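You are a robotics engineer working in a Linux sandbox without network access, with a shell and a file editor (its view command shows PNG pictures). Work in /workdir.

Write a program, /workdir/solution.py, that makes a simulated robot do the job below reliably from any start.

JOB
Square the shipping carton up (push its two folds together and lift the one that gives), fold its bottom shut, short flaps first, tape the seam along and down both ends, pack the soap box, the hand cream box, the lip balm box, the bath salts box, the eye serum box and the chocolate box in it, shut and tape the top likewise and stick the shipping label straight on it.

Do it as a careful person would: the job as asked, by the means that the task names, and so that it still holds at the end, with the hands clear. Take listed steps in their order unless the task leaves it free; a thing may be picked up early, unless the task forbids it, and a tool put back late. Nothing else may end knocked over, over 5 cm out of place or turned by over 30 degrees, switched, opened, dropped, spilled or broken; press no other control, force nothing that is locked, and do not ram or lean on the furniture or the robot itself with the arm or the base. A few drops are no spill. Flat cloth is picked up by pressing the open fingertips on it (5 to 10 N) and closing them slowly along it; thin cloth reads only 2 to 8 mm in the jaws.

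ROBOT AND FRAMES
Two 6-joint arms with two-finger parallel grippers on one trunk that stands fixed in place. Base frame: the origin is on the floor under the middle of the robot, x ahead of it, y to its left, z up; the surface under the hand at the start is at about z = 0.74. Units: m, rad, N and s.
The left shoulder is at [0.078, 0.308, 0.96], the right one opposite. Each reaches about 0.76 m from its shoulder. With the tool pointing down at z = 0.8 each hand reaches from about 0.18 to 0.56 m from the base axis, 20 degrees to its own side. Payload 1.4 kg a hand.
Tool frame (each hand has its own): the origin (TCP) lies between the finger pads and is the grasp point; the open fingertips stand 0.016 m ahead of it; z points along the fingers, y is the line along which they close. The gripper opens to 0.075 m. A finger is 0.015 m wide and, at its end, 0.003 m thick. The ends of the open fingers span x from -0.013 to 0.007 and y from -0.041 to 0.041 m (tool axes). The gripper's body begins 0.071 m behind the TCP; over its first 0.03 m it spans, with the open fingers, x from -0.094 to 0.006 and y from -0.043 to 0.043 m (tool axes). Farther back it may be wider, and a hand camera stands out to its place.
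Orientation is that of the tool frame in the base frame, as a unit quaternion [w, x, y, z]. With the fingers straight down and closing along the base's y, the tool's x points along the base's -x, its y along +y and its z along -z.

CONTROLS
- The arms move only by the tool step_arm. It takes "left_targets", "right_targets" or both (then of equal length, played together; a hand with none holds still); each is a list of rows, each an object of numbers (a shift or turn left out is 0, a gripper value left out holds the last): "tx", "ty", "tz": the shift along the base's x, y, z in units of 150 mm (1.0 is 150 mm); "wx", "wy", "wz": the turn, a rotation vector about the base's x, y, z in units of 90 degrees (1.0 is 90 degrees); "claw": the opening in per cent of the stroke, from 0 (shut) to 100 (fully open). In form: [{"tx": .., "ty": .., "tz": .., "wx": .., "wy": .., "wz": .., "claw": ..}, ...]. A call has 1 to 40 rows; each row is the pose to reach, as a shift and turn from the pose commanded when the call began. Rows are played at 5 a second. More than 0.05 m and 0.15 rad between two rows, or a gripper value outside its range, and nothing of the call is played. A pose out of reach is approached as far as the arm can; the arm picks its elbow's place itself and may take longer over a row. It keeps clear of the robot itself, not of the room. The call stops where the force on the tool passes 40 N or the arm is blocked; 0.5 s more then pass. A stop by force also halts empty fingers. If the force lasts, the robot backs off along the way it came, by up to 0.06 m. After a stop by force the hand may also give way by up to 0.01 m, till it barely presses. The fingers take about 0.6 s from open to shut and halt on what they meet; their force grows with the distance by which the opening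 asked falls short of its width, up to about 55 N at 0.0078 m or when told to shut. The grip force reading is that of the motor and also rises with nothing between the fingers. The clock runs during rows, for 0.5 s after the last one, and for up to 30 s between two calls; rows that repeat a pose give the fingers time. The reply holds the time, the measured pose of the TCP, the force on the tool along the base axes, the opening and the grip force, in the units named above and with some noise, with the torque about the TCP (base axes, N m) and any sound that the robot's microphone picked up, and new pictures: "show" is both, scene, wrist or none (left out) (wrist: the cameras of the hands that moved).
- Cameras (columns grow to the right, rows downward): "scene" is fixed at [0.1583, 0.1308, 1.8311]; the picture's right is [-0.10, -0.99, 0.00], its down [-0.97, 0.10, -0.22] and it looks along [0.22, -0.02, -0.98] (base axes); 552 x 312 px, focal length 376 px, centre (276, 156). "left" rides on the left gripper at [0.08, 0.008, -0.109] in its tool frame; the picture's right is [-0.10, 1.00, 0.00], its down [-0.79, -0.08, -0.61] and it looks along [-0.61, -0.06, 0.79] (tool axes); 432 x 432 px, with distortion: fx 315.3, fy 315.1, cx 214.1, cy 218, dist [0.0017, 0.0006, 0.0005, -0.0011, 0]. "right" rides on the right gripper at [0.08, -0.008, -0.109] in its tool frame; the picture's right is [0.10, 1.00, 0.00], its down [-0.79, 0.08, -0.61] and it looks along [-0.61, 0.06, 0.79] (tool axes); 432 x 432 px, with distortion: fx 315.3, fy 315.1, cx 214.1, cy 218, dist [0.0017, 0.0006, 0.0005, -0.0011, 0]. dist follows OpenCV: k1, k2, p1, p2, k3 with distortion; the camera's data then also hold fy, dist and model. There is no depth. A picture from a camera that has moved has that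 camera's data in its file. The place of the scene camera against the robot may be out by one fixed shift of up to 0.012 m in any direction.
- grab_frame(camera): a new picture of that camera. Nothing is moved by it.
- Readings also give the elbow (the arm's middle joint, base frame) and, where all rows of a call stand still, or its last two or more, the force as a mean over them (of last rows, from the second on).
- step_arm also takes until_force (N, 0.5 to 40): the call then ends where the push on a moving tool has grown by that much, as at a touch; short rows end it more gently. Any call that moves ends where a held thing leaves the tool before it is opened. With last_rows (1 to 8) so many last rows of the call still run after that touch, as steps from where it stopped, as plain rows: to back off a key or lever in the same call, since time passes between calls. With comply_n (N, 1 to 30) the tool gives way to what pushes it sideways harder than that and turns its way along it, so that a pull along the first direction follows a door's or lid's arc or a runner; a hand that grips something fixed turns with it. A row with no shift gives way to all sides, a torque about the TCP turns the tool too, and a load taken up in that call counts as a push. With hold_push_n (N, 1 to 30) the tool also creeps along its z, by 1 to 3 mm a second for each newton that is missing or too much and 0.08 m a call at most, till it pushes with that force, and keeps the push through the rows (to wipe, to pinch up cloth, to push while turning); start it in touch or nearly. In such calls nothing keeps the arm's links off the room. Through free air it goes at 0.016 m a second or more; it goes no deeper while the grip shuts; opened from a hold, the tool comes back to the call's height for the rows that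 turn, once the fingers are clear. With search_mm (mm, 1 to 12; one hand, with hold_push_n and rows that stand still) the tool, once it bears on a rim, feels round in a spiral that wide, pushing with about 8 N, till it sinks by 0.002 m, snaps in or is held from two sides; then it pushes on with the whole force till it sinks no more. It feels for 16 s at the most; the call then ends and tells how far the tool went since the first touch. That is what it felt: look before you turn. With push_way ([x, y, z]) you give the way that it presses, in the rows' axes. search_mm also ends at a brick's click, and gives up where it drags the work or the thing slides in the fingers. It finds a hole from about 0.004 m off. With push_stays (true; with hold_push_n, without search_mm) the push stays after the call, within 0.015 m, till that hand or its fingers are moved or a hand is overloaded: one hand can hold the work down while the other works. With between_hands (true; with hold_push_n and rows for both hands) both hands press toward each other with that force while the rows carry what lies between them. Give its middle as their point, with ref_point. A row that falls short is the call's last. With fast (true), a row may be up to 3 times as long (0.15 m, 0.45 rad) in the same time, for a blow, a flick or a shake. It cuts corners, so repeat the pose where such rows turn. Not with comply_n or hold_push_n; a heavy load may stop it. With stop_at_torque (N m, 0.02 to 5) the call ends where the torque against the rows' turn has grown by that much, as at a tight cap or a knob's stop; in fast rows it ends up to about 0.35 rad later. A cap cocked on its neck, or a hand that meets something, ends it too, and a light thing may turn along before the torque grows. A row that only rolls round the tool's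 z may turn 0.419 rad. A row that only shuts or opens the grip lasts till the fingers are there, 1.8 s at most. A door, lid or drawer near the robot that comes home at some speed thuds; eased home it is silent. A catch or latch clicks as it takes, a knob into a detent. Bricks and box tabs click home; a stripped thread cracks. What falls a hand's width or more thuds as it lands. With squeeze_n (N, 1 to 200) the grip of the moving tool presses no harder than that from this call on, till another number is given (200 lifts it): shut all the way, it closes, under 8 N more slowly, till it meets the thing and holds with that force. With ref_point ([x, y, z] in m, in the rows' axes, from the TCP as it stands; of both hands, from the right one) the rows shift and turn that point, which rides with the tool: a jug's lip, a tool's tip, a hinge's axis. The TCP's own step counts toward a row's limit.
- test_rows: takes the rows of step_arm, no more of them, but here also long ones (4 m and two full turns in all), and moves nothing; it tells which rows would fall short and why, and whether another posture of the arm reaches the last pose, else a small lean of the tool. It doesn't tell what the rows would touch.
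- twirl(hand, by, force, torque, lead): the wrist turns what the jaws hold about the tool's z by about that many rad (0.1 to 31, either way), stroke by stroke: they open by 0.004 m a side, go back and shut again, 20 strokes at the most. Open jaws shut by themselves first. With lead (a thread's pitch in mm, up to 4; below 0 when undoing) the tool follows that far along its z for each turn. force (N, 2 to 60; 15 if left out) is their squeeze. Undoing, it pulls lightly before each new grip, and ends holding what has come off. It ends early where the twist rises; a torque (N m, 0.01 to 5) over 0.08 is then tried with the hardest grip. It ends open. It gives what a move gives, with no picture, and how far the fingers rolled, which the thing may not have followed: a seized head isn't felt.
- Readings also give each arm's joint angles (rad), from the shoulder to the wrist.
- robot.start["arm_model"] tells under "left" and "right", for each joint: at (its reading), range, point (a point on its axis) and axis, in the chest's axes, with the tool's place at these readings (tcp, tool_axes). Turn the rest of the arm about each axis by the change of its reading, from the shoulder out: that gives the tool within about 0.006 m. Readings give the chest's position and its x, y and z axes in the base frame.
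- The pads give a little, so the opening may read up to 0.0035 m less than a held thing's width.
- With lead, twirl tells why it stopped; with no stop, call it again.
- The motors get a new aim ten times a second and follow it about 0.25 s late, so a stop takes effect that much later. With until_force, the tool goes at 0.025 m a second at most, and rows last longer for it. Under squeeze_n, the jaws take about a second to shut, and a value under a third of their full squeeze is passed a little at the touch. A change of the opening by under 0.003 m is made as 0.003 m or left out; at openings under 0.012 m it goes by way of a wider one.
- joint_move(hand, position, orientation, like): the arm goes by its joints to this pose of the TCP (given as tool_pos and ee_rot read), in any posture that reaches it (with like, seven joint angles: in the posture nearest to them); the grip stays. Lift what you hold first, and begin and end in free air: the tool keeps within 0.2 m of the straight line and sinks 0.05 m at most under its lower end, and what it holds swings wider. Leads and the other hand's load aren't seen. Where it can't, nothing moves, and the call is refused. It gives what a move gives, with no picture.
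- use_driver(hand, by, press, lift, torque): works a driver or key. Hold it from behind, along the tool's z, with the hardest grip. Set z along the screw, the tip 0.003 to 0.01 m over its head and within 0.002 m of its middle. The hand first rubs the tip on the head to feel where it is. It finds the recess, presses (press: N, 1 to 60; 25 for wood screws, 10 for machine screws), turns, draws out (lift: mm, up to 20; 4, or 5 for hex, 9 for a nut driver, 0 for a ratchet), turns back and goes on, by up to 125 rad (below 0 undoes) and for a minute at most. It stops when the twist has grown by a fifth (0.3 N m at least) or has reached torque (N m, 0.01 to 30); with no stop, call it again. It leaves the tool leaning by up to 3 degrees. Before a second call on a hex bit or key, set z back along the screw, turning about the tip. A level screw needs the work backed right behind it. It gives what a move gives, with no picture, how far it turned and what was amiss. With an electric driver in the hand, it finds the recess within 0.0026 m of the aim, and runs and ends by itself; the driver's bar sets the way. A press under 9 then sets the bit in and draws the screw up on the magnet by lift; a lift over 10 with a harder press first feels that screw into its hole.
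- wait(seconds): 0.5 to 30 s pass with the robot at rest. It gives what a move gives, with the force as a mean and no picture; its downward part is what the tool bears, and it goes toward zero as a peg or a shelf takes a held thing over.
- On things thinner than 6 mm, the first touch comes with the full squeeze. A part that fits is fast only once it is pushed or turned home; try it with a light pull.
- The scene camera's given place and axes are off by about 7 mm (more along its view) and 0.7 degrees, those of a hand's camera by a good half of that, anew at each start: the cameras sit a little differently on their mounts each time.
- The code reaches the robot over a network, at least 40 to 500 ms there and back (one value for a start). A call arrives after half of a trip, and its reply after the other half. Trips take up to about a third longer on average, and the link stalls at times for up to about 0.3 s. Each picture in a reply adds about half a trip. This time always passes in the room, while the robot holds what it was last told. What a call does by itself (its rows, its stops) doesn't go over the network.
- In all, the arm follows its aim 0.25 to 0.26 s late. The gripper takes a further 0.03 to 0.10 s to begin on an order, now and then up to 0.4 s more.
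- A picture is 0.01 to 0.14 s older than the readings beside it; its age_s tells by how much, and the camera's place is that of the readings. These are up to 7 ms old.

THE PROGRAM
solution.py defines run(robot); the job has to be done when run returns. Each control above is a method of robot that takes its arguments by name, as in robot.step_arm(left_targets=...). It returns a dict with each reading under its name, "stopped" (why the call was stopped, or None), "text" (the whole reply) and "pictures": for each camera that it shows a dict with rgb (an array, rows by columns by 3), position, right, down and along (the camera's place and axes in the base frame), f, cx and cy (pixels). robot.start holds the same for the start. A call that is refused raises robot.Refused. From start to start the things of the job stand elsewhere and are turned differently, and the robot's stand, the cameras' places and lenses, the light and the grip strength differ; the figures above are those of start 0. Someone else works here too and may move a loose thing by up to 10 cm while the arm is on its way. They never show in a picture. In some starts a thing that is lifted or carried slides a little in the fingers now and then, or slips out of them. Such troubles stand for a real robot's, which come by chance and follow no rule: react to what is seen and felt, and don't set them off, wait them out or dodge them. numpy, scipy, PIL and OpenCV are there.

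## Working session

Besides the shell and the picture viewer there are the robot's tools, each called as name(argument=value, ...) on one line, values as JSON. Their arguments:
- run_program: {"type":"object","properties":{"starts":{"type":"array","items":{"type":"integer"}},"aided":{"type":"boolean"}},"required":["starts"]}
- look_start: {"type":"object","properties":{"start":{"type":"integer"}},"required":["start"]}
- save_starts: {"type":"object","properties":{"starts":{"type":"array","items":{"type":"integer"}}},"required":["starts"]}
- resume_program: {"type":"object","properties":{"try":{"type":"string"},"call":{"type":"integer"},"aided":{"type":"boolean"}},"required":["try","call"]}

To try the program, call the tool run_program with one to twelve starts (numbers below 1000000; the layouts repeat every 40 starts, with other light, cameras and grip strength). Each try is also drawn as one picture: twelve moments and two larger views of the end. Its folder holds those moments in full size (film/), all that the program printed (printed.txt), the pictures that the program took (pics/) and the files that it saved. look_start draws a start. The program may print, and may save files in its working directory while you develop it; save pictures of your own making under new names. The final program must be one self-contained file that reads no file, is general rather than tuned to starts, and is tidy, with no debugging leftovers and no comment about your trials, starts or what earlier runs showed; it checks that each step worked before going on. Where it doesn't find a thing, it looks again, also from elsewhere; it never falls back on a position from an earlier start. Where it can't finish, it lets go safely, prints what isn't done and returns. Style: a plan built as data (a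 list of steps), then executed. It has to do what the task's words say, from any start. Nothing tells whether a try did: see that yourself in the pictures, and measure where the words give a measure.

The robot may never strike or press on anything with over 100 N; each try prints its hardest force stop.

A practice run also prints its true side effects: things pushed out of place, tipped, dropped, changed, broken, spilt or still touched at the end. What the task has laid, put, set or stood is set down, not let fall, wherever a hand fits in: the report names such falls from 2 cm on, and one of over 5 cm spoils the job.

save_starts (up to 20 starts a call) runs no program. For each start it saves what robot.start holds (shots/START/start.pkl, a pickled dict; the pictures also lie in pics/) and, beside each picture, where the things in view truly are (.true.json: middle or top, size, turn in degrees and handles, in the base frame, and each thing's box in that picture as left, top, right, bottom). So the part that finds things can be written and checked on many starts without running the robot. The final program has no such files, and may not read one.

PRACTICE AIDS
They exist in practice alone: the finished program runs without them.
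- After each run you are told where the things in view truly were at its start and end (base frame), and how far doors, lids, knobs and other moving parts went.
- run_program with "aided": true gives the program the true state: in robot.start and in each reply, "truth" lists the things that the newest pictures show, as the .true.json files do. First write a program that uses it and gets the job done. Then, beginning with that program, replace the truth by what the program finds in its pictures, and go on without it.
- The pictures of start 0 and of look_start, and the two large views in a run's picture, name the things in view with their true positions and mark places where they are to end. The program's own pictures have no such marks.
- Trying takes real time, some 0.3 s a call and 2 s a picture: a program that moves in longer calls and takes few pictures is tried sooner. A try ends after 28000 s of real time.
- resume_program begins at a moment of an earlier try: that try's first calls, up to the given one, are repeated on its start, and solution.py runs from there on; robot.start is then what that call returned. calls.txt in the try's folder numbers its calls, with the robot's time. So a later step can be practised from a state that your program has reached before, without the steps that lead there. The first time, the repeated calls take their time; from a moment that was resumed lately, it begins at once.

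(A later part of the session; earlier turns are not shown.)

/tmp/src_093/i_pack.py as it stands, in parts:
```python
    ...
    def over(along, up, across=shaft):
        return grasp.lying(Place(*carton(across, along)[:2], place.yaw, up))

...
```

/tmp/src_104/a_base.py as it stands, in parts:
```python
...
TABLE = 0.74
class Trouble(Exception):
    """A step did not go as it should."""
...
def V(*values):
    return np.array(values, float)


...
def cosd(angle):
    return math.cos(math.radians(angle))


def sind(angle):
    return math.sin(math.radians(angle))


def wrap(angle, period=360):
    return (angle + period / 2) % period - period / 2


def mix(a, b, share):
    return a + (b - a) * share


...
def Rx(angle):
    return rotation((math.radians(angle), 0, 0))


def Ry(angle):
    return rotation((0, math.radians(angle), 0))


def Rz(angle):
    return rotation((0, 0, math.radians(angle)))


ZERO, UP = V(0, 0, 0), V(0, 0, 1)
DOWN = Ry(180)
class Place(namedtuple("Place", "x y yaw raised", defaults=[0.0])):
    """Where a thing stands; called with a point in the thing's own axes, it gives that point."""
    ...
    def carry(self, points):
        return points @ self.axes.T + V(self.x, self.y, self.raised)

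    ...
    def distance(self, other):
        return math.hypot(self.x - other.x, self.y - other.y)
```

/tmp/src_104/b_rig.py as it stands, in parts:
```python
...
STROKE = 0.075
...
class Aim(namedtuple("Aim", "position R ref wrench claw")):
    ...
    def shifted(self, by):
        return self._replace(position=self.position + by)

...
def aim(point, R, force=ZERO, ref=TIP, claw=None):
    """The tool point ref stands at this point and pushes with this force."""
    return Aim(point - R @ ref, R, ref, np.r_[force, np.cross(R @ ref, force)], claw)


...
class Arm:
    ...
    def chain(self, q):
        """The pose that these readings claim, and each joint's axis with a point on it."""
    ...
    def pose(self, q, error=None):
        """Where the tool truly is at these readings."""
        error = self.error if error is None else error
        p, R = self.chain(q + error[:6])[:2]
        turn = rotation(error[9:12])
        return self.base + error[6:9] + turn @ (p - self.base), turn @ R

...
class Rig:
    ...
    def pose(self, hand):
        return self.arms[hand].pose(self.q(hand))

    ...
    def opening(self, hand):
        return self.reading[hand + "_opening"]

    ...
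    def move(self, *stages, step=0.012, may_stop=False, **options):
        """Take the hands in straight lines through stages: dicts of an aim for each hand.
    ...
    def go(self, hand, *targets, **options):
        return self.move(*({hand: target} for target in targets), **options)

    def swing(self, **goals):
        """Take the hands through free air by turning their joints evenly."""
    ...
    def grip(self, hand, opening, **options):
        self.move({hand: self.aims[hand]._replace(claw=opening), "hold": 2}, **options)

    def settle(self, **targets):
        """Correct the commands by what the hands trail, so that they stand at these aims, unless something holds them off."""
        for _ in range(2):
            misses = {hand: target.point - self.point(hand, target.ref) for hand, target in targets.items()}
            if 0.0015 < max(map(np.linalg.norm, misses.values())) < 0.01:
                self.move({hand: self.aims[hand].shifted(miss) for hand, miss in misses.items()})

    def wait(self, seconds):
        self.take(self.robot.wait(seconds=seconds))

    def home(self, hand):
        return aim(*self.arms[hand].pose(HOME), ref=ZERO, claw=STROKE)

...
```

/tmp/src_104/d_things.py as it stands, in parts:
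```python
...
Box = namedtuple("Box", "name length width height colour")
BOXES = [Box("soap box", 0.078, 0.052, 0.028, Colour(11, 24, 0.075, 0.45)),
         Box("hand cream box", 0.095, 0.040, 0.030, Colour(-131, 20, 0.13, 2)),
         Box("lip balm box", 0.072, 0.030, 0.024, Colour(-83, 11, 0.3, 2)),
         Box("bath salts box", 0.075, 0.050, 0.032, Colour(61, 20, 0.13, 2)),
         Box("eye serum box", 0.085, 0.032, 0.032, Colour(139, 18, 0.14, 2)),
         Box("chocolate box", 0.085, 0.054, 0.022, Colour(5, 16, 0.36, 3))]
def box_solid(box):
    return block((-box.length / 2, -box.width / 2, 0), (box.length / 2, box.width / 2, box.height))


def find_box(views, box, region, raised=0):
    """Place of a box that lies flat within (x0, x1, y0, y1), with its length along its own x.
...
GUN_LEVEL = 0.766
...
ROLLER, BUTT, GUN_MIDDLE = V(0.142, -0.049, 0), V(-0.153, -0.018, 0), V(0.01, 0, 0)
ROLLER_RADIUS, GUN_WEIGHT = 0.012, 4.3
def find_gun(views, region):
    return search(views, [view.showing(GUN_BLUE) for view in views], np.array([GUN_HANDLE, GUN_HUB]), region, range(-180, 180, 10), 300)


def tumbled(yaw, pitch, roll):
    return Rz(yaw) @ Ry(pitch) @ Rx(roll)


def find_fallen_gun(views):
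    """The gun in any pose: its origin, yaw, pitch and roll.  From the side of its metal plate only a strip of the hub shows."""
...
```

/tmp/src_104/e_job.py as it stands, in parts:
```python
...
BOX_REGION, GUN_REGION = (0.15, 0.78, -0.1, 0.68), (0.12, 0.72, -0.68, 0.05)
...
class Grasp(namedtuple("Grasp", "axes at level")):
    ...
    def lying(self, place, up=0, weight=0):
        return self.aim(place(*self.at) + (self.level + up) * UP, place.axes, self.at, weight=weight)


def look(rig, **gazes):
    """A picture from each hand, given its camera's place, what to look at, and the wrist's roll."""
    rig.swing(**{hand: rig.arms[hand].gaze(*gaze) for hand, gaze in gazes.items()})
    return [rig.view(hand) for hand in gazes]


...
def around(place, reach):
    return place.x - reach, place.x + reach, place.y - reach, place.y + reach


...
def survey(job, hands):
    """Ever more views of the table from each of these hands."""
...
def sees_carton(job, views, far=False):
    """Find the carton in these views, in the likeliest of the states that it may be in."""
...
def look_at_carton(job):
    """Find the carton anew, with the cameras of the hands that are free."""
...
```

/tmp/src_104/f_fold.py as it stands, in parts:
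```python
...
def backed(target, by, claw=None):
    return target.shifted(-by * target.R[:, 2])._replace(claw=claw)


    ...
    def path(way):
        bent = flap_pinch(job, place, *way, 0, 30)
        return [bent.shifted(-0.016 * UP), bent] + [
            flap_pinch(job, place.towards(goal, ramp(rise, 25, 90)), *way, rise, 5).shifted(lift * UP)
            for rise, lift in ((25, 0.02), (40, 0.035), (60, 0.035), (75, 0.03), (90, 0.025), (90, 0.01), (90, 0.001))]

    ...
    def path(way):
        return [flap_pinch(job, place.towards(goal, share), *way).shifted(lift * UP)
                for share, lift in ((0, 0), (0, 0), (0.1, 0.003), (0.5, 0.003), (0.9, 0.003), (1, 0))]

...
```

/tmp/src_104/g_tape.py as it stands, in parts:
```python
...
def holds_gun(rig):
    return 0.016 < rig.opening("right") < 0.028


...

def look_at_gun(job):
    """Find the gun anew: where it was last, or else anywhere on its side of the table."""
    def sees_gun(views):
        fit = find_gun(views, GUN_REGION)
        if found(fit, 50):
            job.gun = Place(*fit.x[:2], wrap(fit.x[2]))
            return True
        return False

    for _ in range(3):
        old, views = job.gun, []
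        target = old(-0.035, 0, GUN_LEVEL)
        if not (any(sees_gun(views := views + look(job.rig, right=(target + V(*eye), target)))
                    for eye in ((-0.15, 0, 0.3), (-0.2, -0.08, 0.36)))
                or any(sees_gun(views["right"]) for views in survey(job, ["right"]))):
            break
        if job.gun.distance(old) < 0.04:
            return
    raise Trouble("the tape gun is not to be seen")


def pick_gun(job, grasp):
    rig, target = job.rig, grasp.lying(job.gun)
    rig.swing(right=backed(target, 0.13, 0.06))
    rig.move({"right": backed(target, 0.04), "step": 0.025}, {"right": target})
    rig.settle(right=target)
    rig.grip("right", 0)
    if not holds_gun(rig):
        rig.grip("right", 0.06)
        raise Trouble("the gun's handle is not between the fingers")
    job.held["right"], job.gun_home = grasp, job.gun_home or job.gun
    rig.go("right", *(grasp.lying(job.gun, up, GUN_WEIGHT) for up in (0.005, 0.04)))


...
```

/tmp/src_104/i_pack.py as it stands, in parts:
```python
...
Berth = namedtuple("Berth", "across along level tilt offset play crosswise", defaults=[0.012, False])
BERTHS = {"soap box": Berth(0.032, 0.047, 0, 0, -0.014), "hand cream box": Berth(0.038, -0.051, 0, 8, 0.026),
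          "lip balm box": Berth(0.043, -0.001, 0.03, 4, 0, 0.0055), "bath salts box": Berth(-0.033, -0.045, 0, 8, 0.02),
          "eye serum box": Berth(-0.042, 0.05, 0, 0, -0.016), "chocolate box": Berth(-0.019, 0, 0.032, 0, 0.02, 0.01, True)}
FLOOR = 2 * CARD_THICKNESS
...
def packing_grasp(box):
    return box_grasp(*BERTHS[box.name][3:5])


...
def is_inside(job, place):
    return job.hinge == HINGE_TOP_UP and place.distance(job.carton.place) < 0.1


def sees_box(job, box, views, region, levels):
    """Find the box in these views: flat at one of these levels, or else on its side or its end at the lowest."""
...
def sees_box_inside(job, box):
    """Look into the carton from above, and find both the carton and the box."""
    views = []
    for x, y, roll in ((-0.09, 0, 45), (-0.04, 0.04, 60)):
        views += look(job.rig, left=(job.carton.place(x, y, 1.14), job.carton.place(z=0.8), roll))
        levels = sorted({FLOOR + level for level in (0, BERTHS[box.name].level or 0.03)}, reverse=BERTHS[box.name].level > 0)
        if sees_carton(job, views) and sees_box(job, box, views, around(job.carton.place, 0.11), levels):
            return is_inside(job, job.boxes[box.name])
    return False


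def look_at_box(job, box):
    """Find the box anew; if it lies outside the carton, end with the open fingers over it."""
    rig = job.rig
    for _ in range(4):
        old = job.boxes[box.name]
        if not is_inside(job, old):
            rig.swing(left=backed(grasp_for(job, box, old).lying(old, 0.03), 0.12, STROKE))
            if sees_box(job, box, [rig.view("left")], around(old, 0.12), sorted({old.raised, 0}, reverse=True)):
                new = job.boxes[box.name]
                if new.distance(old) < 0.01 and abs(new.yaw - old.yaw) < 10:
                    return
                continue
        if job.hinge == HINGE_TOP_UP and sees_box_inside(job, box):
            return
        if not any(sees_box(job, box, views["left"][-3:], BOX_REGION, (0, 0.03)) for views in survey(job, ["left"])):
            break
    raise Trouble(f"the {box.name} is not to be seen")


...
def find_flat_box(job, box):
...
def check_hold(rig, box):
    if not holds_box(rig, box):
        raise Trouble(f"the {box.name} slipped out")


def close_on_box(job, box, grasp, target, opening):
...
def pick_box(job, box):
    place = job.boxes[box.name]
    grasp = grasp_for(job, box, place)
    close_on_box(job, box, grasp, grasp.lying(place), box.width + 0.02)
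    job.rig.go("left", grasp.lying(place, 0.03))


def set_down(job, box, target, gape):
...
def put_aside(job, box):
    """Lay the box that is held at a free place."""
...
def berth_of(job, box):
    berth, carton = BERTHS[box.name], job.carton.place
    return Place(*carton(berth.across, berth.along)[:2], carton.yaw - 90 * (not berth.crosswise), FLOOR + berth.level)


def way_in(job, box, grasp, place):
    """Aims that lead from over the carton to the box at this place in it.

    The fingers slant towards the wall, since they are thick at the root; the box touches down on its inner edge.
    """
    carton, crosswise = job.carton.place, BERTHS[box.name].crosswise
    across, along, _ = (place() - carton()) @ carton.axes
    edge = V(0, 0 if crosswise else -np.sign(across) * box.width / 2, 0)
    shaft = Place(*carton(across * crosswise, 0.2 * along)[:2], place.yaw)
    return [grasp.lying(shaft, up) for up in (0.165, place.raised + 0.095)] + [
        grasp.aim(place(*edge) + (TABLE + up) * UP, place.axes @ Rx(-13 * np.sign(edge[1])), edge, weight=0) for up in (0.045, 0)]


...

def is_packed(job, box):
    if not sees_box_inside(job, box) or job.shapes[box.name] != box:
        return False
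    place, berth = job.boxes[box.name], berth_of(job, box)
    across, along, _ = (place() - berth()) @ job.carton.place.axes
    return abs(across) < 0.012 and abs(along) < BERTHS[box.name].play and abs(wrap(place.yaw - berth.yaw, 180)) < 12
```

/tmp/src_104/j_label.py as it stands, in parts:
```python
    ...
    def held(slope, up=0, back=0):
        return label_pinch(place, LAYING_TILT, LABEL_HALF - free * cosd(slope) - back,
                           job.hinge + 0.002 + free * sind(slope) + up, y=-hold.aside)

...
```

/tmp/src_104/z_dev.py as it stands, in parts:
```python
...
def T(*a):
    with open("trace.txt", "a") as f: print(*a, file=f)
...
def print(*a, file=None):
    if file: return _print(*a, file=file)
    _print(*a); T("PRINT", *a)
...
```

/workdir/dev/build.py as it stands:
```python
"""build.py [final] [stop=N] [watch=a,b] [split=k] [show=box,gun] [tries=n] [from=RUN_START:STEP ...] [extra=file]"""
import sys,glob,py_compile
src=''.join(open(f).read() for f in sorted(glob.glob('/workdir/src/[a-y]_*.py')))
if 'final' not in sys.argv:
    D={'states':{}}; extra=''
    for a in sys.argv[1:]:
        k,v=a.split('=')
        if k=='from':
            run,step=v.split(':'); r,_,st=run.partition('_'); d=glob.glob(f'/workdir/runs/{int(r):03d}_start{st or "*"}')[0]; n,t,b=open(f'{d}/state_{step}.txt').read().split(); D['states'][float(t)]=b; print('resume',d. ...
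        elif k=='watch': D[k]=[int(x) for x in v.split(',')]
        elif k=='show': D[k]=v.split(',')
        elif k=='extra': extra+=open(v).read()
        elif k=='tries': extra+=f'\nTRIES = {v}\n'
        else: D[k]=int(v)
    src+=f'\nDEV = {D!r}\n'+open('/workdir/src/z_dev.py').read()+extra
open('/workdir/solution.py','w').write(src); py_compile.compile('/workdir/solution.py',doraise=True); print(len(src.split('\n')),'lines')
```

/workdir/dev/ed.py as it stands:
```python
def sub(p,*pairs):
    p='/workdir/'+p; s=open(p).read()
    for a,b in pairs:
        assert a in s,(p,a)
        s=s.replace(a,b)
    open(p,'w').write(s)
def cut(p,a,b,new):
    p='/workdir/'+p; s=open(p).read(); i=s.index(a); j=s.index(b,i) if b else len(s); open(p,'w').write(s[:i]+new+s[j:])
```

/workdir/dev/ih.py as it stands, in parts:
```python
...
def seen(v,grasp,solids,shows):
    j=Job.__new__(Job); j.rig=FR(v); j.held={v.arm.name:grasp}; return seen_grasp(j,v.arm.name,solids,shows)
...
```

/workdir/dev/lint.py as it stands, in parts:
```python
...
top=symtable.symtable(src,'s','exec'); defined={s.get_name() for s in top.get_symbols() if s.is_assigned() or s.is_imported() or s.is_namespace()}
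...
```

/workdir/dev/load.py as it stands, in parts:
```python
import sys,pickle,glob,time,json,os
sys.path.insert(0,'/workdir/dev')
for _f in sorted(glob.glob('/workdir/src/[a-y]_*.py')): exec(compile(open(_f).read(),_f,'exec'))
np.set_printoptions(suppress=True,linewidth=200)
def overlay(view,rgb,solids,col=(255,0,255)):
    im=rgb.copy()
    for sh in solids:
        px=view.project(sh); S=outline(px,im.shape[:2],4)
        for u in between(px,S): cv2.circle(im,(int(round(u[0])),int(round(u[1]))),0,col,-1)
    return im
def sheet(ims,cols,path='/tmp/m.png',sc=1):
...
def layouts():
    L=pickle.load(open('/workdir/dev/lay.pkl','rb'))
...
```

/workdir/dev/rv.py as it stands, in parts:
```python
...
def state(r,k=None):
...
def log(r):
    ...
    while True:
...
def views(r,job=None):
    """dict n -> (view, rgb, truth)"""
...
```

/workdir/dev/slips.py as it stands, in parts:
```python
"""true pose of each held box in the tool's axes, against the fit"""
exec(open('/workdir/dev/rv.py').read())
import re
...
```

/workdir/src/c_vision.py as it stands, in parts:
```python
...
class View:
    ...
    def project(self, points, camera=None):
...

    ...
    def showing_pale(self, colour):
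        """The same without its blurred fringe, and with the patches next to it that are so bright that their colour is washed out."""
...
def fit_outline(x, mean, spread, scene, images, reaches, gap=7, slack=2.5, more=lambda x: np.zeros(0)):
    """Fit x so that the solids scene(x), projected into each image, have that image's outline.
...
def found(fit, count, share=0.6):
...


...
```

View /tmp/m.png

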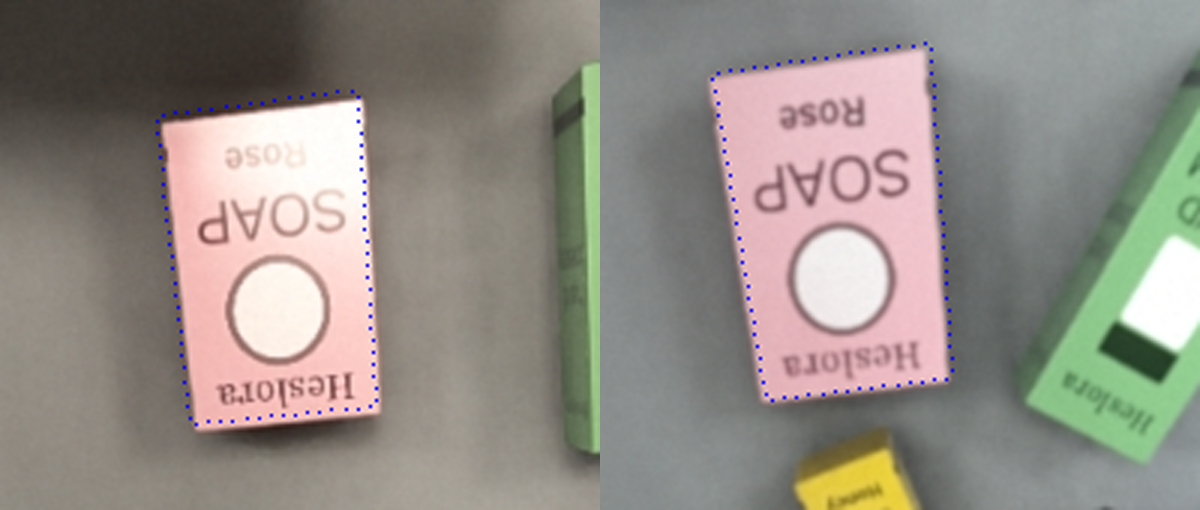

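```bash
cd /workdir; python3 - <<'E'
exec(open('/workdir/dev/rv.py').read())
S={}
for d in sorted(glob.glob('/workdir/runs/10[24]_start*')):
    r=os.path.basename(d).replace('start','')
    for e in log(r)[:40]:
        for t in e.get('truth') or []:
            if 'box' in t['name'] and 'size' in t: S.setdefault(t['name'],{})[r]=tuple(t['size'])
for k,v in S.items(): print(k,Counter(v.values()).most_common(4))
# measured silhouette size against the model, from close views on the table
res={}
for d in sorted(glob.glob('/workdir/runs/104_start*')):
    r=os.path.basename(d).replace('start','')
    if not os.path.exists(d+'/state_16.txt'): continue
    vs=views(r,state(r,15)); n0=int(open(d+'/state_15.txt').read().split()[0]); seen=set()
    for n,v in vs.items():
        if v.arm.name!='left' or n<n0: continue
        p,R=v.arm.pose(v.q)
        for b in BOXES:
            t=next((t for t in v.truth or [] if t['name'].startswith(b.name)),None)
            if not t or b in seen: continue
            c=V(*t['centre'])
            if c[2]-b.height/2-TABLE>0.004 or np.linalg.norm(p+0.14*R[:,2]-c)>0.04: continue
            seen.add(b); f=find_box([v],b,around(Place(*c[:2],0),0.11))
            if f.x is None: continue
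            im=v.showing_pale(b.colour); x=np.r_[f.x,b.length,b.width]
            g=fit_outline(x,x,V(.02,.02,20,.01,.01),lambda x:[v.project(Place(*x[:3]).carry(box_solid(b._replace(length=x[3],width=x[4]))[None]+TABLE*UP))],[im],(8,6,5,4),4,2)
            res.setdefault(b.name,[]).append(((g.x[3]-b.length)*1000,(g.x[4]-b.width)*1000,f.share*10))
for k,v in res.items(): print(k,np.round(v,0).T.astype(int).tolist())
E
```

```text
soap box [((0.052, 0.028, 0.078), 24)]
hand cream box [((0.04, 0.03, 0.095), 24)]
lip balm box [((0.03, 0.024, 0.072), 24)]
bath salts box [((0.05, 0.032, 0.075), 24)]
eye serum box [((0.032, 0.032, 0.085), 24)]
chocolate box [((0.054, 0.022, 0.085), 24)]
soap box [[2, 1, 1, 1, 1, 1, 1, 1, 2, 4], [2, 2, 2, 2, 2, 3, 2, 2, 3, 2], [6, 8, 10, 10, 10, 7, 10, 10, 7, 6]]
hand cream box [[1, 1, -1, 1, -1, -1, -1, -1, 0, 1], [2, 1, 1, 1, 1, 1, 1, 1, 2, 1], [10, 10, 10, 10, 10, 10, 10, 10, 10, 9]]
lip balm box [[-1, -1, -1, 0, -1, -1, -1, -2, 0], [1, 1, 0, 1, 1, 1, 0, 1, 1], [10, 10, 10, 10, 10, 10, 10, 10, 10]]
bath salts box [[0, 1, -1, 1, -1, 0, -2, 0], [1, 1, 0, 1, 0, 0, 0, 1], [10, 10, 10, 10, 10, 10, 10, 10]]
eye serum box [[0, -1, -2, 1, -3, 0, -2, -1], [1, 0, 0, 1, 0, 1, 0, 1], [10, 10, 10, 10, 10, 10, 10, 10]]
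chocolate box [[-1, -2, 2, -3, 0, -3, -1], [0, 0, 1, -1, 0, -1, 0], [10, 10, 10, 10, 10, 10, 10]]
```

```bash
cd /workdir; cat > /tmp/e.py <<'E'
exec(open('/workdir/dev/ed.py').read())
sub('src/d_things.py',('Box("soap box", 0.078, 0.052, 0.028,','Box("soap box", 0.079, 0.0535, 0.028,'))
sub('src/i_pack.py',
('Berth(0.043, -0.001, 0.03, 4, 0, 0.0055)','Berth(0.044, -0.001, 0.03, 4, 0, 0.008)'),
('Berth(-0.042, 0.05, 0, 0, -0.016)','Berth(-0.033, 0.05, 0, 0, -0.016)'),
('Berth(-0.019, 0, 0.032, 0, 0.02, 0.01, True)','Berth(-0.021, 0, 0.032, 0, 0.02, 0.012, True)'),
('''    """Look into the carton from above, and find both the carton and the box."""
    views = []
''','''    """Find the carton, then look into it from above and find the box."""
    look_at_carton(job)
    job.rig.swing(right=job.rig.home("right"), left=job.rig.aims["left"])
    views = []
'''),
('if sees_carton(job, views) and sees_box(job, box, views,','if sees_box(job, box, views,'),
('''    for _ in range(4):
        old = job.boxes[box.name]
''','''    for chances in range(3, -1, -1):
        old = job.boxes[box.name]
'''),
('if new.distance(old) < 0.01 and abs(new.yaw - old.yaw) < 10:','if not chances or new.distance(old) < 0.01 and abs(new.yaw - old.yaw) < 10:'),
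)
cut('src/i_pack.py','def way_in','def is_packed','''def in_berth(job, box):
    """Whether the box lies where it belongs; it may lie less exactly where setting it right has not worked."""
    place, berth, leeway = job.boxes[box.name], berth_of(job, box), max(1, 0.4 + 0.3 * job.failures)
    across, along, _ = (place() - berth()) @ job.carton.place.axes
    return job.shapes[box.name] == box and max(abs(across) / 0.012, abs(along) / BERTHS[box.name].play,
                                               abs(wrap(place.yaw - berth.yaw, 180)) / 12) < leeway


def way_in(job, box, grasp, place, taking=False):
    """Aims that lead from over the carton to the box at this place in it.

    The fingers slant towards the wall, since they are thick at the root.  They set a box down on its inner edge,
    and take one with their tips evenly about its top.
    """
    carton, crosswise = job.carton.place, BERTHS[box.name].crosswise
    across, along, _ = (place() - carton()) @ carton.axes
    lean = 0 if crosswise else 13 * np.clip(across / 0.02, -1, 1)
    pivot = V(0, 0, box.height) if taking else V(0, -np.sign(lean) * box.width / 2, 0)
    shaft = Place(*carton(across * crosswise, 0.2 * along)[:2], place.yaw)
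    return [grasp.lying(shaft, up) for up in (0.165, place.raised + 0.095)] + [
        grasp.aim(place(*pivot) + (TABLE + up) * UP, place.axes @ Rx(lean), pivot, weight=0) for up in (0.045, 0)]


def fetch(job, box):
    """Take the box as its berth needs, by way of a free place if it lies out of reach for that, and hold it over the carton."""
    rig, grasp, place, berth = job.rig, packing_grasp(box), job.boxes[box.name], berth_of(job, box)
    if is_inside(job, place):
        over, *further, target = way_in(job, box, grasp, place._replace(yaw=berth.yaw + wrap(place.yaw - berth.yaw, 180)), True)
        rig.swing(left=over._replace(claw=box.width + 0.014))
        rig.go("left", *further, step=0.015)
        close_on_box(job, box, grasp, target, box.width + 0.014)
        rig.go("left", *further[::-1], over, step=0.015)
        return
    pick_box(job, box)
    if not np.allclose(job.held["left"].axes, grasp.axes):
        put_aside(job, box)
        find_flat_box(job, box)
        pick_box(job, box)
    rig.go("left", grasp.lying(job.boxes[box.name]._replace(raised=0.165)),
           grasp.lying(Place(*job.carton.place(0, 0.2)[:2], mix(berth.yaw, 0, 0.3), 0.17)), step=0.025)


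def pack(job, box):
    rig = job.rig
    rig.swing(right=rig.home("right"))
    if "left" in job.held:
        put_aside(job, box)
    find_flat_box(job, box)
    if in_berth(job, box):
        return
    fetch(job, box)
    place = berth_of(job, box)
    over, *further, target = way_in(job, box, job.held["left"], place)
    rig.go("left", over, step=0.025)
    check_hold(rig, box)
    job.boxes[box.name] = place
    rig.go("left", *further, step=0.015)
    set_down(job, box, target, 0.007)
    rig.move({"left": backed(target, 0.04)}, {"left": further[0], "step": 0.02}, {"left": over, "step": 0.025})


''')
s=open('src/i_pack.py').read(); i=s.index('def is_packed'); open('src/i_pack.py','w').write(s[:i]+'''def is_packed(job, box):
    return sees_box_inside(job, box) and in_berth(job, box)


''')
E
python3 /tmp/e.py; python3 dev/lint.py; cat dev/ed.py; sed -n '/^def way_in/,/^def fetch/p' src/i_pack.py; grep -n "def backed" -A4 src/*.py
```

```text
unused find_fallen_gun
def sub(p,*pairs):
    p='/workdir/'+p; s=open(p).read()
    for a,b in pairs:
        assert a in s,(p,a)
        s=s.replace(a,b)
    open(p,'w').write(s)
def cut(p,a,b,new):
    p='/workdir/'+p; s=open(p).read(); i=s.index(a); j=s.index(b,i) if b else len(s); open(p,'w').write(s[:i]+new+s[j:])
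def way_in(job, box, grasp, place, taking=False):
    """Aims that lead from over the carton to the box at this place in it.

    The fingers slant towards the wall, since they are thick at the root.  They set a box down on its inner edge,
    and take one with their tips evenly about its top.
    """
    carton, crosswise = job.carton.place, BERTHS[box.name].crosswise
    across, along, _ = (place() - carton()) @ carton.axes
    lean = 0 if crosswise else 13 * np.clip(across / 0.02, -1, 1)
    pivot = V(0, 0, box.height) if taking else V(0, -np.sign(lean) * box.width / 2, 0)
    shaft = Place(*carton(across * crosswise, 0.2 * along)[:2], place.yaw)
    return [grasp.lying(shaft, up) for up in (0.165, place.raised + 0.095)] + [
        grasp.aim(place(*pivot) + (TABLE + up) * UP, place.axes @ Rx(lean), pivot, weight=0) for up in (0.045, 0)]


def fetch(job, box):
src/f_fold.py:177:def backed(target, by, claw=None):
src/f_fold.py-178-    return target.shifted(-by * target.R[:, 2])._replace(claw=claw)
src/f_fold.py-179-
src/f_fold.py-180-
src/f_fold.py-181-def carry_by_flap(job, ways, path):
```

```bash
cd /workdir; cat > /tmp/e.py <<'E'
exec(open('/workdir/dev/ed.py').read())
sub('src/i_pack.py',('job.rig.swing(right=job.rig.home("right"), left=job.rig.aims["left"])','job.rig.swing(right=job.rig.home("right"))'))
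cut('src/g_tape.py','def look_at_gun','def pick_gun','''def turn_gun_up(job, fit):
    """Let the fallen gun hang by its butt from a loose grip, and lay it down about its nose, hub up.

    If it stood on edge, it comes down on edge again, and is then tilted till it falls on the right side.
    """
    rig, place, butt = job.rig, job.parking or job.gun, V(-0.12, -0.018, 0)
    axes, hanging = tumbled(*fit.x[3:]), np.linalg.norm(ROLLER - butt) + ROLLER_RADIUS
    on_edge = int(abs(axes[2, 1]) > abs(axes[2, 2]))
    start = np.maximum(fit.x[:3] + axes @ butt, V(-1, -1, GUN_LEVEL))
    target = max((aim(start, Rz(fit.x[3] + turn) @ DOWN, ref=ZERO) for turn in (0, 180)), key=rig.arms["right"].margin)
    turn = 0 if target.R[:, 1] @ axes[:, 1 + on_edge] > 0 else 180

    def lifted(angle):
        return aim(start + hanging * Rz(fit.x[3]) @ V(0.7 * (1 - cosd(angle)), 0, sind(angle)), target.R, GUN_WEIGHT / 2 * UP, ZERO)

    def laid(angle, up=0, tilt=0, weight=GUN_WEIGHT / 2):
        point = place(0.14 - hanging * cosd(angle), mix(butt[1], 0.04, on_edge), TABLE + hanging * sind(angle) + up)
        return aim(point, place.axes @ Rx(tilt) @ Ry(-10 - 0.25 * angle) @ Rz(turn) @ DOWN, weight * UP, ZERO)

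    close_on_gun(job, target, 11)
    rig.go("right", *map(lifted, (20, 40, 60, 75)), lifted(90)._replace(wrench=2 * lifted(90).wrench).shifted(0.06 * UP), step=0.015)
    rig.swing(right=laid(90, 0.09, weight=GUN_WEIGHT))
    rig.wait(2)
    last = laid(12, tilt=38) if on_edge else laid(5.5, weight=0)
    rig.go("right", laid(95, 0.03, weight=GUN_WEIGHT), *map(laid, (85, 70, 55, 40, 25)), last)
    rig.grip("right", STROKE, squeeze_n=200)
    rig.go("right", backed(last, 0.13), step=0.02)
    job.gun = place


def look_at_gun(job):
    """Find the gun anew: where it was last, or else anywhere on its side of the table.  One that has fallen is turned up."""
    def sees_gun(views):
        fit = find_gun(views, GUN_REGION)
        if found(fit, 50):
            job.gun = Place(*fit.x[:2], wrap(fit.x[2]))
            return True
        return False

    def views_of(target):
        views = []
        for eye in ((-0.15, 0, 0.3), (-0.2, -0.08, 0.36), (-0.13, 0.12, 0.3)):
            views += look(job.rig, right=(target + V(*eye), target))
            yield views

    for _ in range(4):
        old = job.gun
        for views in itertools.chain(itertools.islice(views_of(old(-0.035, 0, GUN_LEVEL)), 2),
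                                     (views["right"] for views in survey(job, ["right"]))):
            if sees_gun(views):
                break
        else:
            fit = find_fallen_gun(views)
            if found(fit, 50, 0.5):
                fit = find_fallen_gun([*views_of(fit.x[:3] + tumbled(*fit.x[3:]) @ V(-0.05, 0, 0))][-1])
            if not found(fit, 50):
                break
            turn_gun_up(job, fit)
            continue
        if job.gun.distance(old) < 0.04:
            return
    raise Trouble("the tape gun is not to be seen")


''')
cut('src/g_tape.py','def pick_gun','    job.held["right"], job.gun_home','''def pick_gun(job, grasp):
    rig = job.rig
    close_on_gun(job, grasp.lying(job.gun))
''')
sub('src/g_tape.py',('def turn_gun_up','''def close_on_gun(job, target, squeeze=200):
    rig = job.rig
    rig.swing(right=backed(target, 0.13, 0.06))
    rig.move({"right": backed(target, 0.04), "step": 0.025}, {"right": target})
    rig.settle(right=target)
    rig.grip("right", 0, squeeze_n=squeeze)
    if not holds_gun(rig):
        rig.grip("right", 0.06, squeeze_n=200)
        raise Trouble("the gun's handle is not between the fingers")


def turn_gun_up'''),
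('return 0.016 < rig.opening("right") < 0.028','return 0.016 < rig.opening("right") < 0.038'),
('''    rig.grip("right", STROKE, squeeze_n=200)
''','''    rig.grip("right", STROKE, squeeze_n=200)
'''))
E
python3 /tmp/e.py; python3 dev/lint.py; for r in 104_start121:170:182 104_start137:138:150 098_start55:286:302; do IFS=: read a b c <<< "$r"; echo $a; grep -E "^(====|PRINT|\[($(seq -s'|' $b $c))\] (t=|NOTE))" runs/$a/trace.txt | grep -A14 -B1 -E "^\[$b\]|^\[$((b+1))\]" | cut -c1-150 | head -18; ls runs/$a/state_* | sort -V | tail -1; done
```

```text
104_start121
==== 10 turn the carton round
[171] t=509 | l [0.397 0.165 1.081] e[10 -2  2] r3 F[-3  0 -2] op75 
==== 11 tape the bottom from the other end
[173] t=514 | l [ 0.353 -0.006  1.194] e[ 1  1 -1] r0 F[0 0 2] op75 
[175] t=518 | l [0.411 0.104 0.995] e[-0 -0  1] r1 F[-3  0 -2] op75 | r [ 0.502 -0.135  0.915] e[-1 -1  0] r0 F[ 1  0 -3] op22 
[176] NOTE ['stopped in row 18 (right hand): the held thing left the tool; the commanded pose is now the measured one']
[176] t=523 | l [0.414 0.081 0.915] e[-8  5 -1] r2 F[0 0 1] op48 | r [ 0.507 -0.109  0.88 ] e[13  2 23] r4 F[-0  1 -0] op0 stopped in row 18 (right ha
PRINT tape the bottom from the other end: the move was stopped: stopped in row 18 (right hand): the held thing left the tool; the commanded pose is no
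==== None withdraw
[178] t=527 | l [0.398 0.112 1.011] e[ -5   2 -10] r2 F[-1  1 -2] op60 | r [ 0.534 -0.296  1.017] e[ 1  2 -4] r1 F[-1  1 -0] op12 
[179] t=532 | l [0.17  0.236 1.053] e[-4  0 -7] r2 F[ 0 -0  2] op75 | r [ 0.18  -0.224  1.064] e[ 1  1 -2] r0 F[ 1 -1 -1] op75 
[182] t=537 | l [0.296 0.146 1.107] e[-2  1 -1] r1 F[ 1  2 -2] op75 | r [ 0.291 -0.091  1.103] e[-2 -2 -1] r1 F[ 1 -0 -0] op75 
==== 10 turn the carton round
PRINT turn the carton round: the tape gun is not to be seen
==== None withdraw
==== 10 turn the carton round
runs/104_start121/state_11.txt
104_start137
==== 8 set the carton right
[138] t=348 | l [0.266 0.152 1.102] e[ 1 -1 -2] r1 F[ 2 -0  0] op75 
[140] t=351 | l [0.357 0.182 1.079] e[-0 -0 -0] r1 F[ 0  0 -0] op75 
==== 9 tape the bottom from one end
[142] t=355 | l [ 0.351 -0.071  1.185] e[ 1 -1 -2] r1 F[-0 -0  0] op75 
[144] NOTE ['heard: thud', 'stopped in row 8 (right hand): the held thing left the tool; the commanded pose is now the measured one']
[144] t=358 | l [0.423 0.024 1.044] e[ 37 -96  49] r47 F[ 1 -2  0] op75 | r [ 0.481 -0.161  0.959] e[ 46 -31  45] r17 F[-0 -0  0] op0 stopped in row 8
PRINT tape the bottom from one end: the move was stopped: stopped in row 8 (right hand): the held thing left the tool; the commanded pose is now the m
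==== None withdraw
[146] t=361 | l [0.398 0.055 1.08 ] e[ 0 -1 -2] r0 F[ 1  0 -1] op75 | r [ 0.441 -0.275  1.142] e[2 0 3] r0 F[0 1 1] op12 
[147] t=365 | l [0.182 0.22  1.066] e[ 1 -2  1] r1 F[-0  0  0] op75 | r [ 0.184 -0.232  1.058] e[-0  0 -2] r1 F[ 1 -0  1] op75 
[150] t=372 | l [0.253 0.162 1.103] e[-0  1 -1] r1 F[ 0 -1  2] op75 | r [ 0.25  -0.082  1.098] e[ 0 -1 -0] r0 F[0 1 1] op75 
==== 8 set the carton right
==== 9 tape the bottom from one end
PRINT tape the bottom from one end: the tape gun is not to be seen
==== None withdraw
runs/104_start137/state_9.txt
098_start55
==== 9 turn the carton round
[286] t=760 | l [ 0.359 -0.08   1.193] e[ 0 -2 -0] r0 F[ 1 -1  0] op75 
[288] t=768 | l [0.415 0.217 0.956] e[-0 -1 -0] r1 F[-2 -2 -0] op0 | r [ 0.436 -0.123  0.958] e[-0 -1  2] r1 F[-2 -2 -5] op22 
[289] t=773 | l [0.371 0.18  0.954] e[-2 -1 -2] r1 F[ 1 -1 -1] op0 | r [ 0.451 -0.11   0.954] e[ 0 -0 -2] r1 F[ 0  0 -6] op22 
[290] NOTE ['heard: thud']
[290] t=779 | r [ 0.484 -0.224  0.981] e[24 -1 31] r6 F[1 1 0] op13 
[291] NOTE ['stopped in row 1 (right hand): the held thing left the tool; the commanded pose is now the measured one']
[291] t=779 | l [0.365 0.192 0.966] e[  98   40 -140] r168 F[ 0 -0  0] op75 stopped in row 1 (right hand): the held thing left the tool; the commanded
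PRINT turn the carton round: the move was stopped: stopped in row 1 (right hand): the held thing left the tool; the commanded pose is now the measured
==== None withdraw
[293] t=783 | l [0.352 0.22  1.019] e[ 0  1 -2] r1 F[-0  0 -1] op75 | r [ 0.441 -0.276  1.194] e[2 1 1] r0 F[1 0 0] op12 
[294] t=786 | l [0.18  0.226 1.063] e[ 2 -3 -2] r0 F[ 1 -1  2] op75 | r [ 0.179 -0.226  1.066] e[-0  1 -0] r0 F[ 1 -1  1] op75 
[297] t=791 | l [0.267 0.153 1.106] e[0 1 0] r1 F[-0  1 -2] op75 | r [ 0.262 -0.087  1.099] e[-1 -2 -3] r1 F[-0 -3 -2] op75 
==== 9 turn the carton round
[300] t=794 | l [0.18  0.228 1.065] e[ 2 -1  1] r0 F[ 1 -0  1] op75 
[301] t=800 | r [ 0.4   -0.27   0.968] e[ 1 -1  0] r0 F[-2 -1 -0] op75 
runs/098_start55/state_9.txt
```

```bash
cd /workdir; python3 dev/build.py from=104_137:9 at=144 stop=10 show=gun tries=2
```

```text
resume 104_start137 call 298
2368 lines
```

resume_program(try="104_start137", call=144, aided=true)

```text
start 137: the program ran to its end; ended at 536 s after 76 calls; force stops 0; side effects: order gun is still touched; picture: runs/105_start137/film.png
truly, at the start (base frame, m): shipping carton middle [0.498, -0.02, 0.742], turned -84.0 degrees; soap box middle [0.394, 0.202, 0.754], turned -84.0 degrees; shipping carton inside top [0.456, -0.024, 0.818], turned -84.0 degrees; hand cream box middle [0.386, 0.358, 0.755], turned -70.0 degrees; lip balm box middle [0.506, 0.174, 0.752], turned -75.0 degrees; bath salts box middle [0.502, 0.301, 0.756], turned -65.0 degrees; eye serum box middle [0.644, 0.183, 0.756], turned -75.0 degrees; chocolate box middle [0.616, 0.339, 0.751], turned -93.0 degrees; shipping label middle [0.487, -0.523, 0.815], turned -91.0 degrees; shipping carton front bottom flap middle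 [0.412, -0.028, 0.742], turned to 0.0 degrees (shut 90.0, open 0.0); shipping carton left bottom flap middle [0.412, 0.007, 0.748], turned to 0.0 degrees (shut 90.0, open 0.0); shipping carton back bottom flap middle [0.427, -0.178, 0.751], turned to 0.0 degrees (shut 90.0, open 0.0); shipping carton left wall middle [0.494, 0.015, 0.748], turned to 2.0 degrees (shut 90.0, open 0.0); shipping carton back wall middle [0.513, -0.169, 0.751], turned to 178.0 degrees (shut 90.0, open 0.0); flat cocoa foundation bottle middle [0.53, 0.56, 0.787], turned -99.0 degrees; flat tan foundation bottle middle [0.53, 0.64, 0.787], turned -94.0 degrees
truly, at the end (base frame, m): shipping carton middle [0.327, 0.014, 0.864], turned -77.0 degrees; soap box middle [0.492, 0.431, 0.754], turned -89.0 degrees; shipping carton inside top [0.401, 0.031, 0.906], turned -77.0 degrees; hand cream box middle [0.386, 0.358, 0.755], turned -70.0 degrees; lip balm box middle [0.388, 0.432, 0.752], turned -70.0 degrees; eye serum box middle [0.402, 0.296, 0.756], turned -70.0 degrees; chocolate box middle [0.616, 0.339, 0.751], turned -93.0 degrees; shipping label middle [0.487, -0.523, 0.815], turned -91.0 degrees; blue tape gun middle [0.464, -0.287, 1.075], turned 103.0 degrees; shipping carton left bottom flap middle [0.384, 0.099, 0.908], turned to 90.0 degrees (shut 90.0, open 0.0); shipping carton left wall middle [0.378, 0.137, 0.864], turned to 87.4 degrees (shut 90.0, open 0.0); shipping carton front bottom flap middle [0.364, 0.022, 0.912], turned to 90.3 degrees (shut 90.0, open 0.0); shipping carton back bottom flap middle [0.441, 0.033, 0.912], turned to 90.3 degrees (shut 90.0, open 0.0); shipping carton back wall middle [0.478, 0.041, 0.864], turned to 92.6 degrees (shut 90.0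, open 0.0); shipping carton right bottom flap middle [0.42, -0.044, 0.908], turned to 90.0 degrees (shut 90.0, open 0.0); shipping carton left top flap middle [0.378, 0.137, 0.782], turned to 0.0 degrees (shut 90.0, open 0.0)
truly, parts that move: shipping carton front bottom flap turns from 90 (shut) to 0 (open) degrees: 0 at the start, -1.5 to 90.3 on the way, 90.3 at the end; shipping carton left bottom flap turns from 90 (shut) to 0 (open) degrees: 0 at the start, 0 to 139.2 on the way, 90 at the end; shipping carton back bottom flap turns from 90 (shut) to 0 (open) degrees: 0 at the start, -20.4 to 90.3 on the way, 90.3 at the end; shipping carton left wall turns from 90 (shut) to 0 (open) degrees: 2 at the start, 2 to 135 on the way, 87.4 at the end; shipping carton back wall turns from 90 (shut) to 0 (open) degrees: 178 at the start, 45 to 178 on the way, 92.6 at the end; shipping carton left top flap turns from 90 (shut) to 0 (open) degrees: 0 at the start, 0 to 0 on the way, 0 at the end; shipping carton front top flap turns from 90 (shut) to 0 (open) degrees: 0 at the start, 0 to 6.5 on the way, 0.1 at the end; shipping carton back top flap turns from 90 (shut) to 0 (open) degrees: 0 at the start, 0 to 1.1 on the way, 1.1 at the end
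stopped 220 536
```

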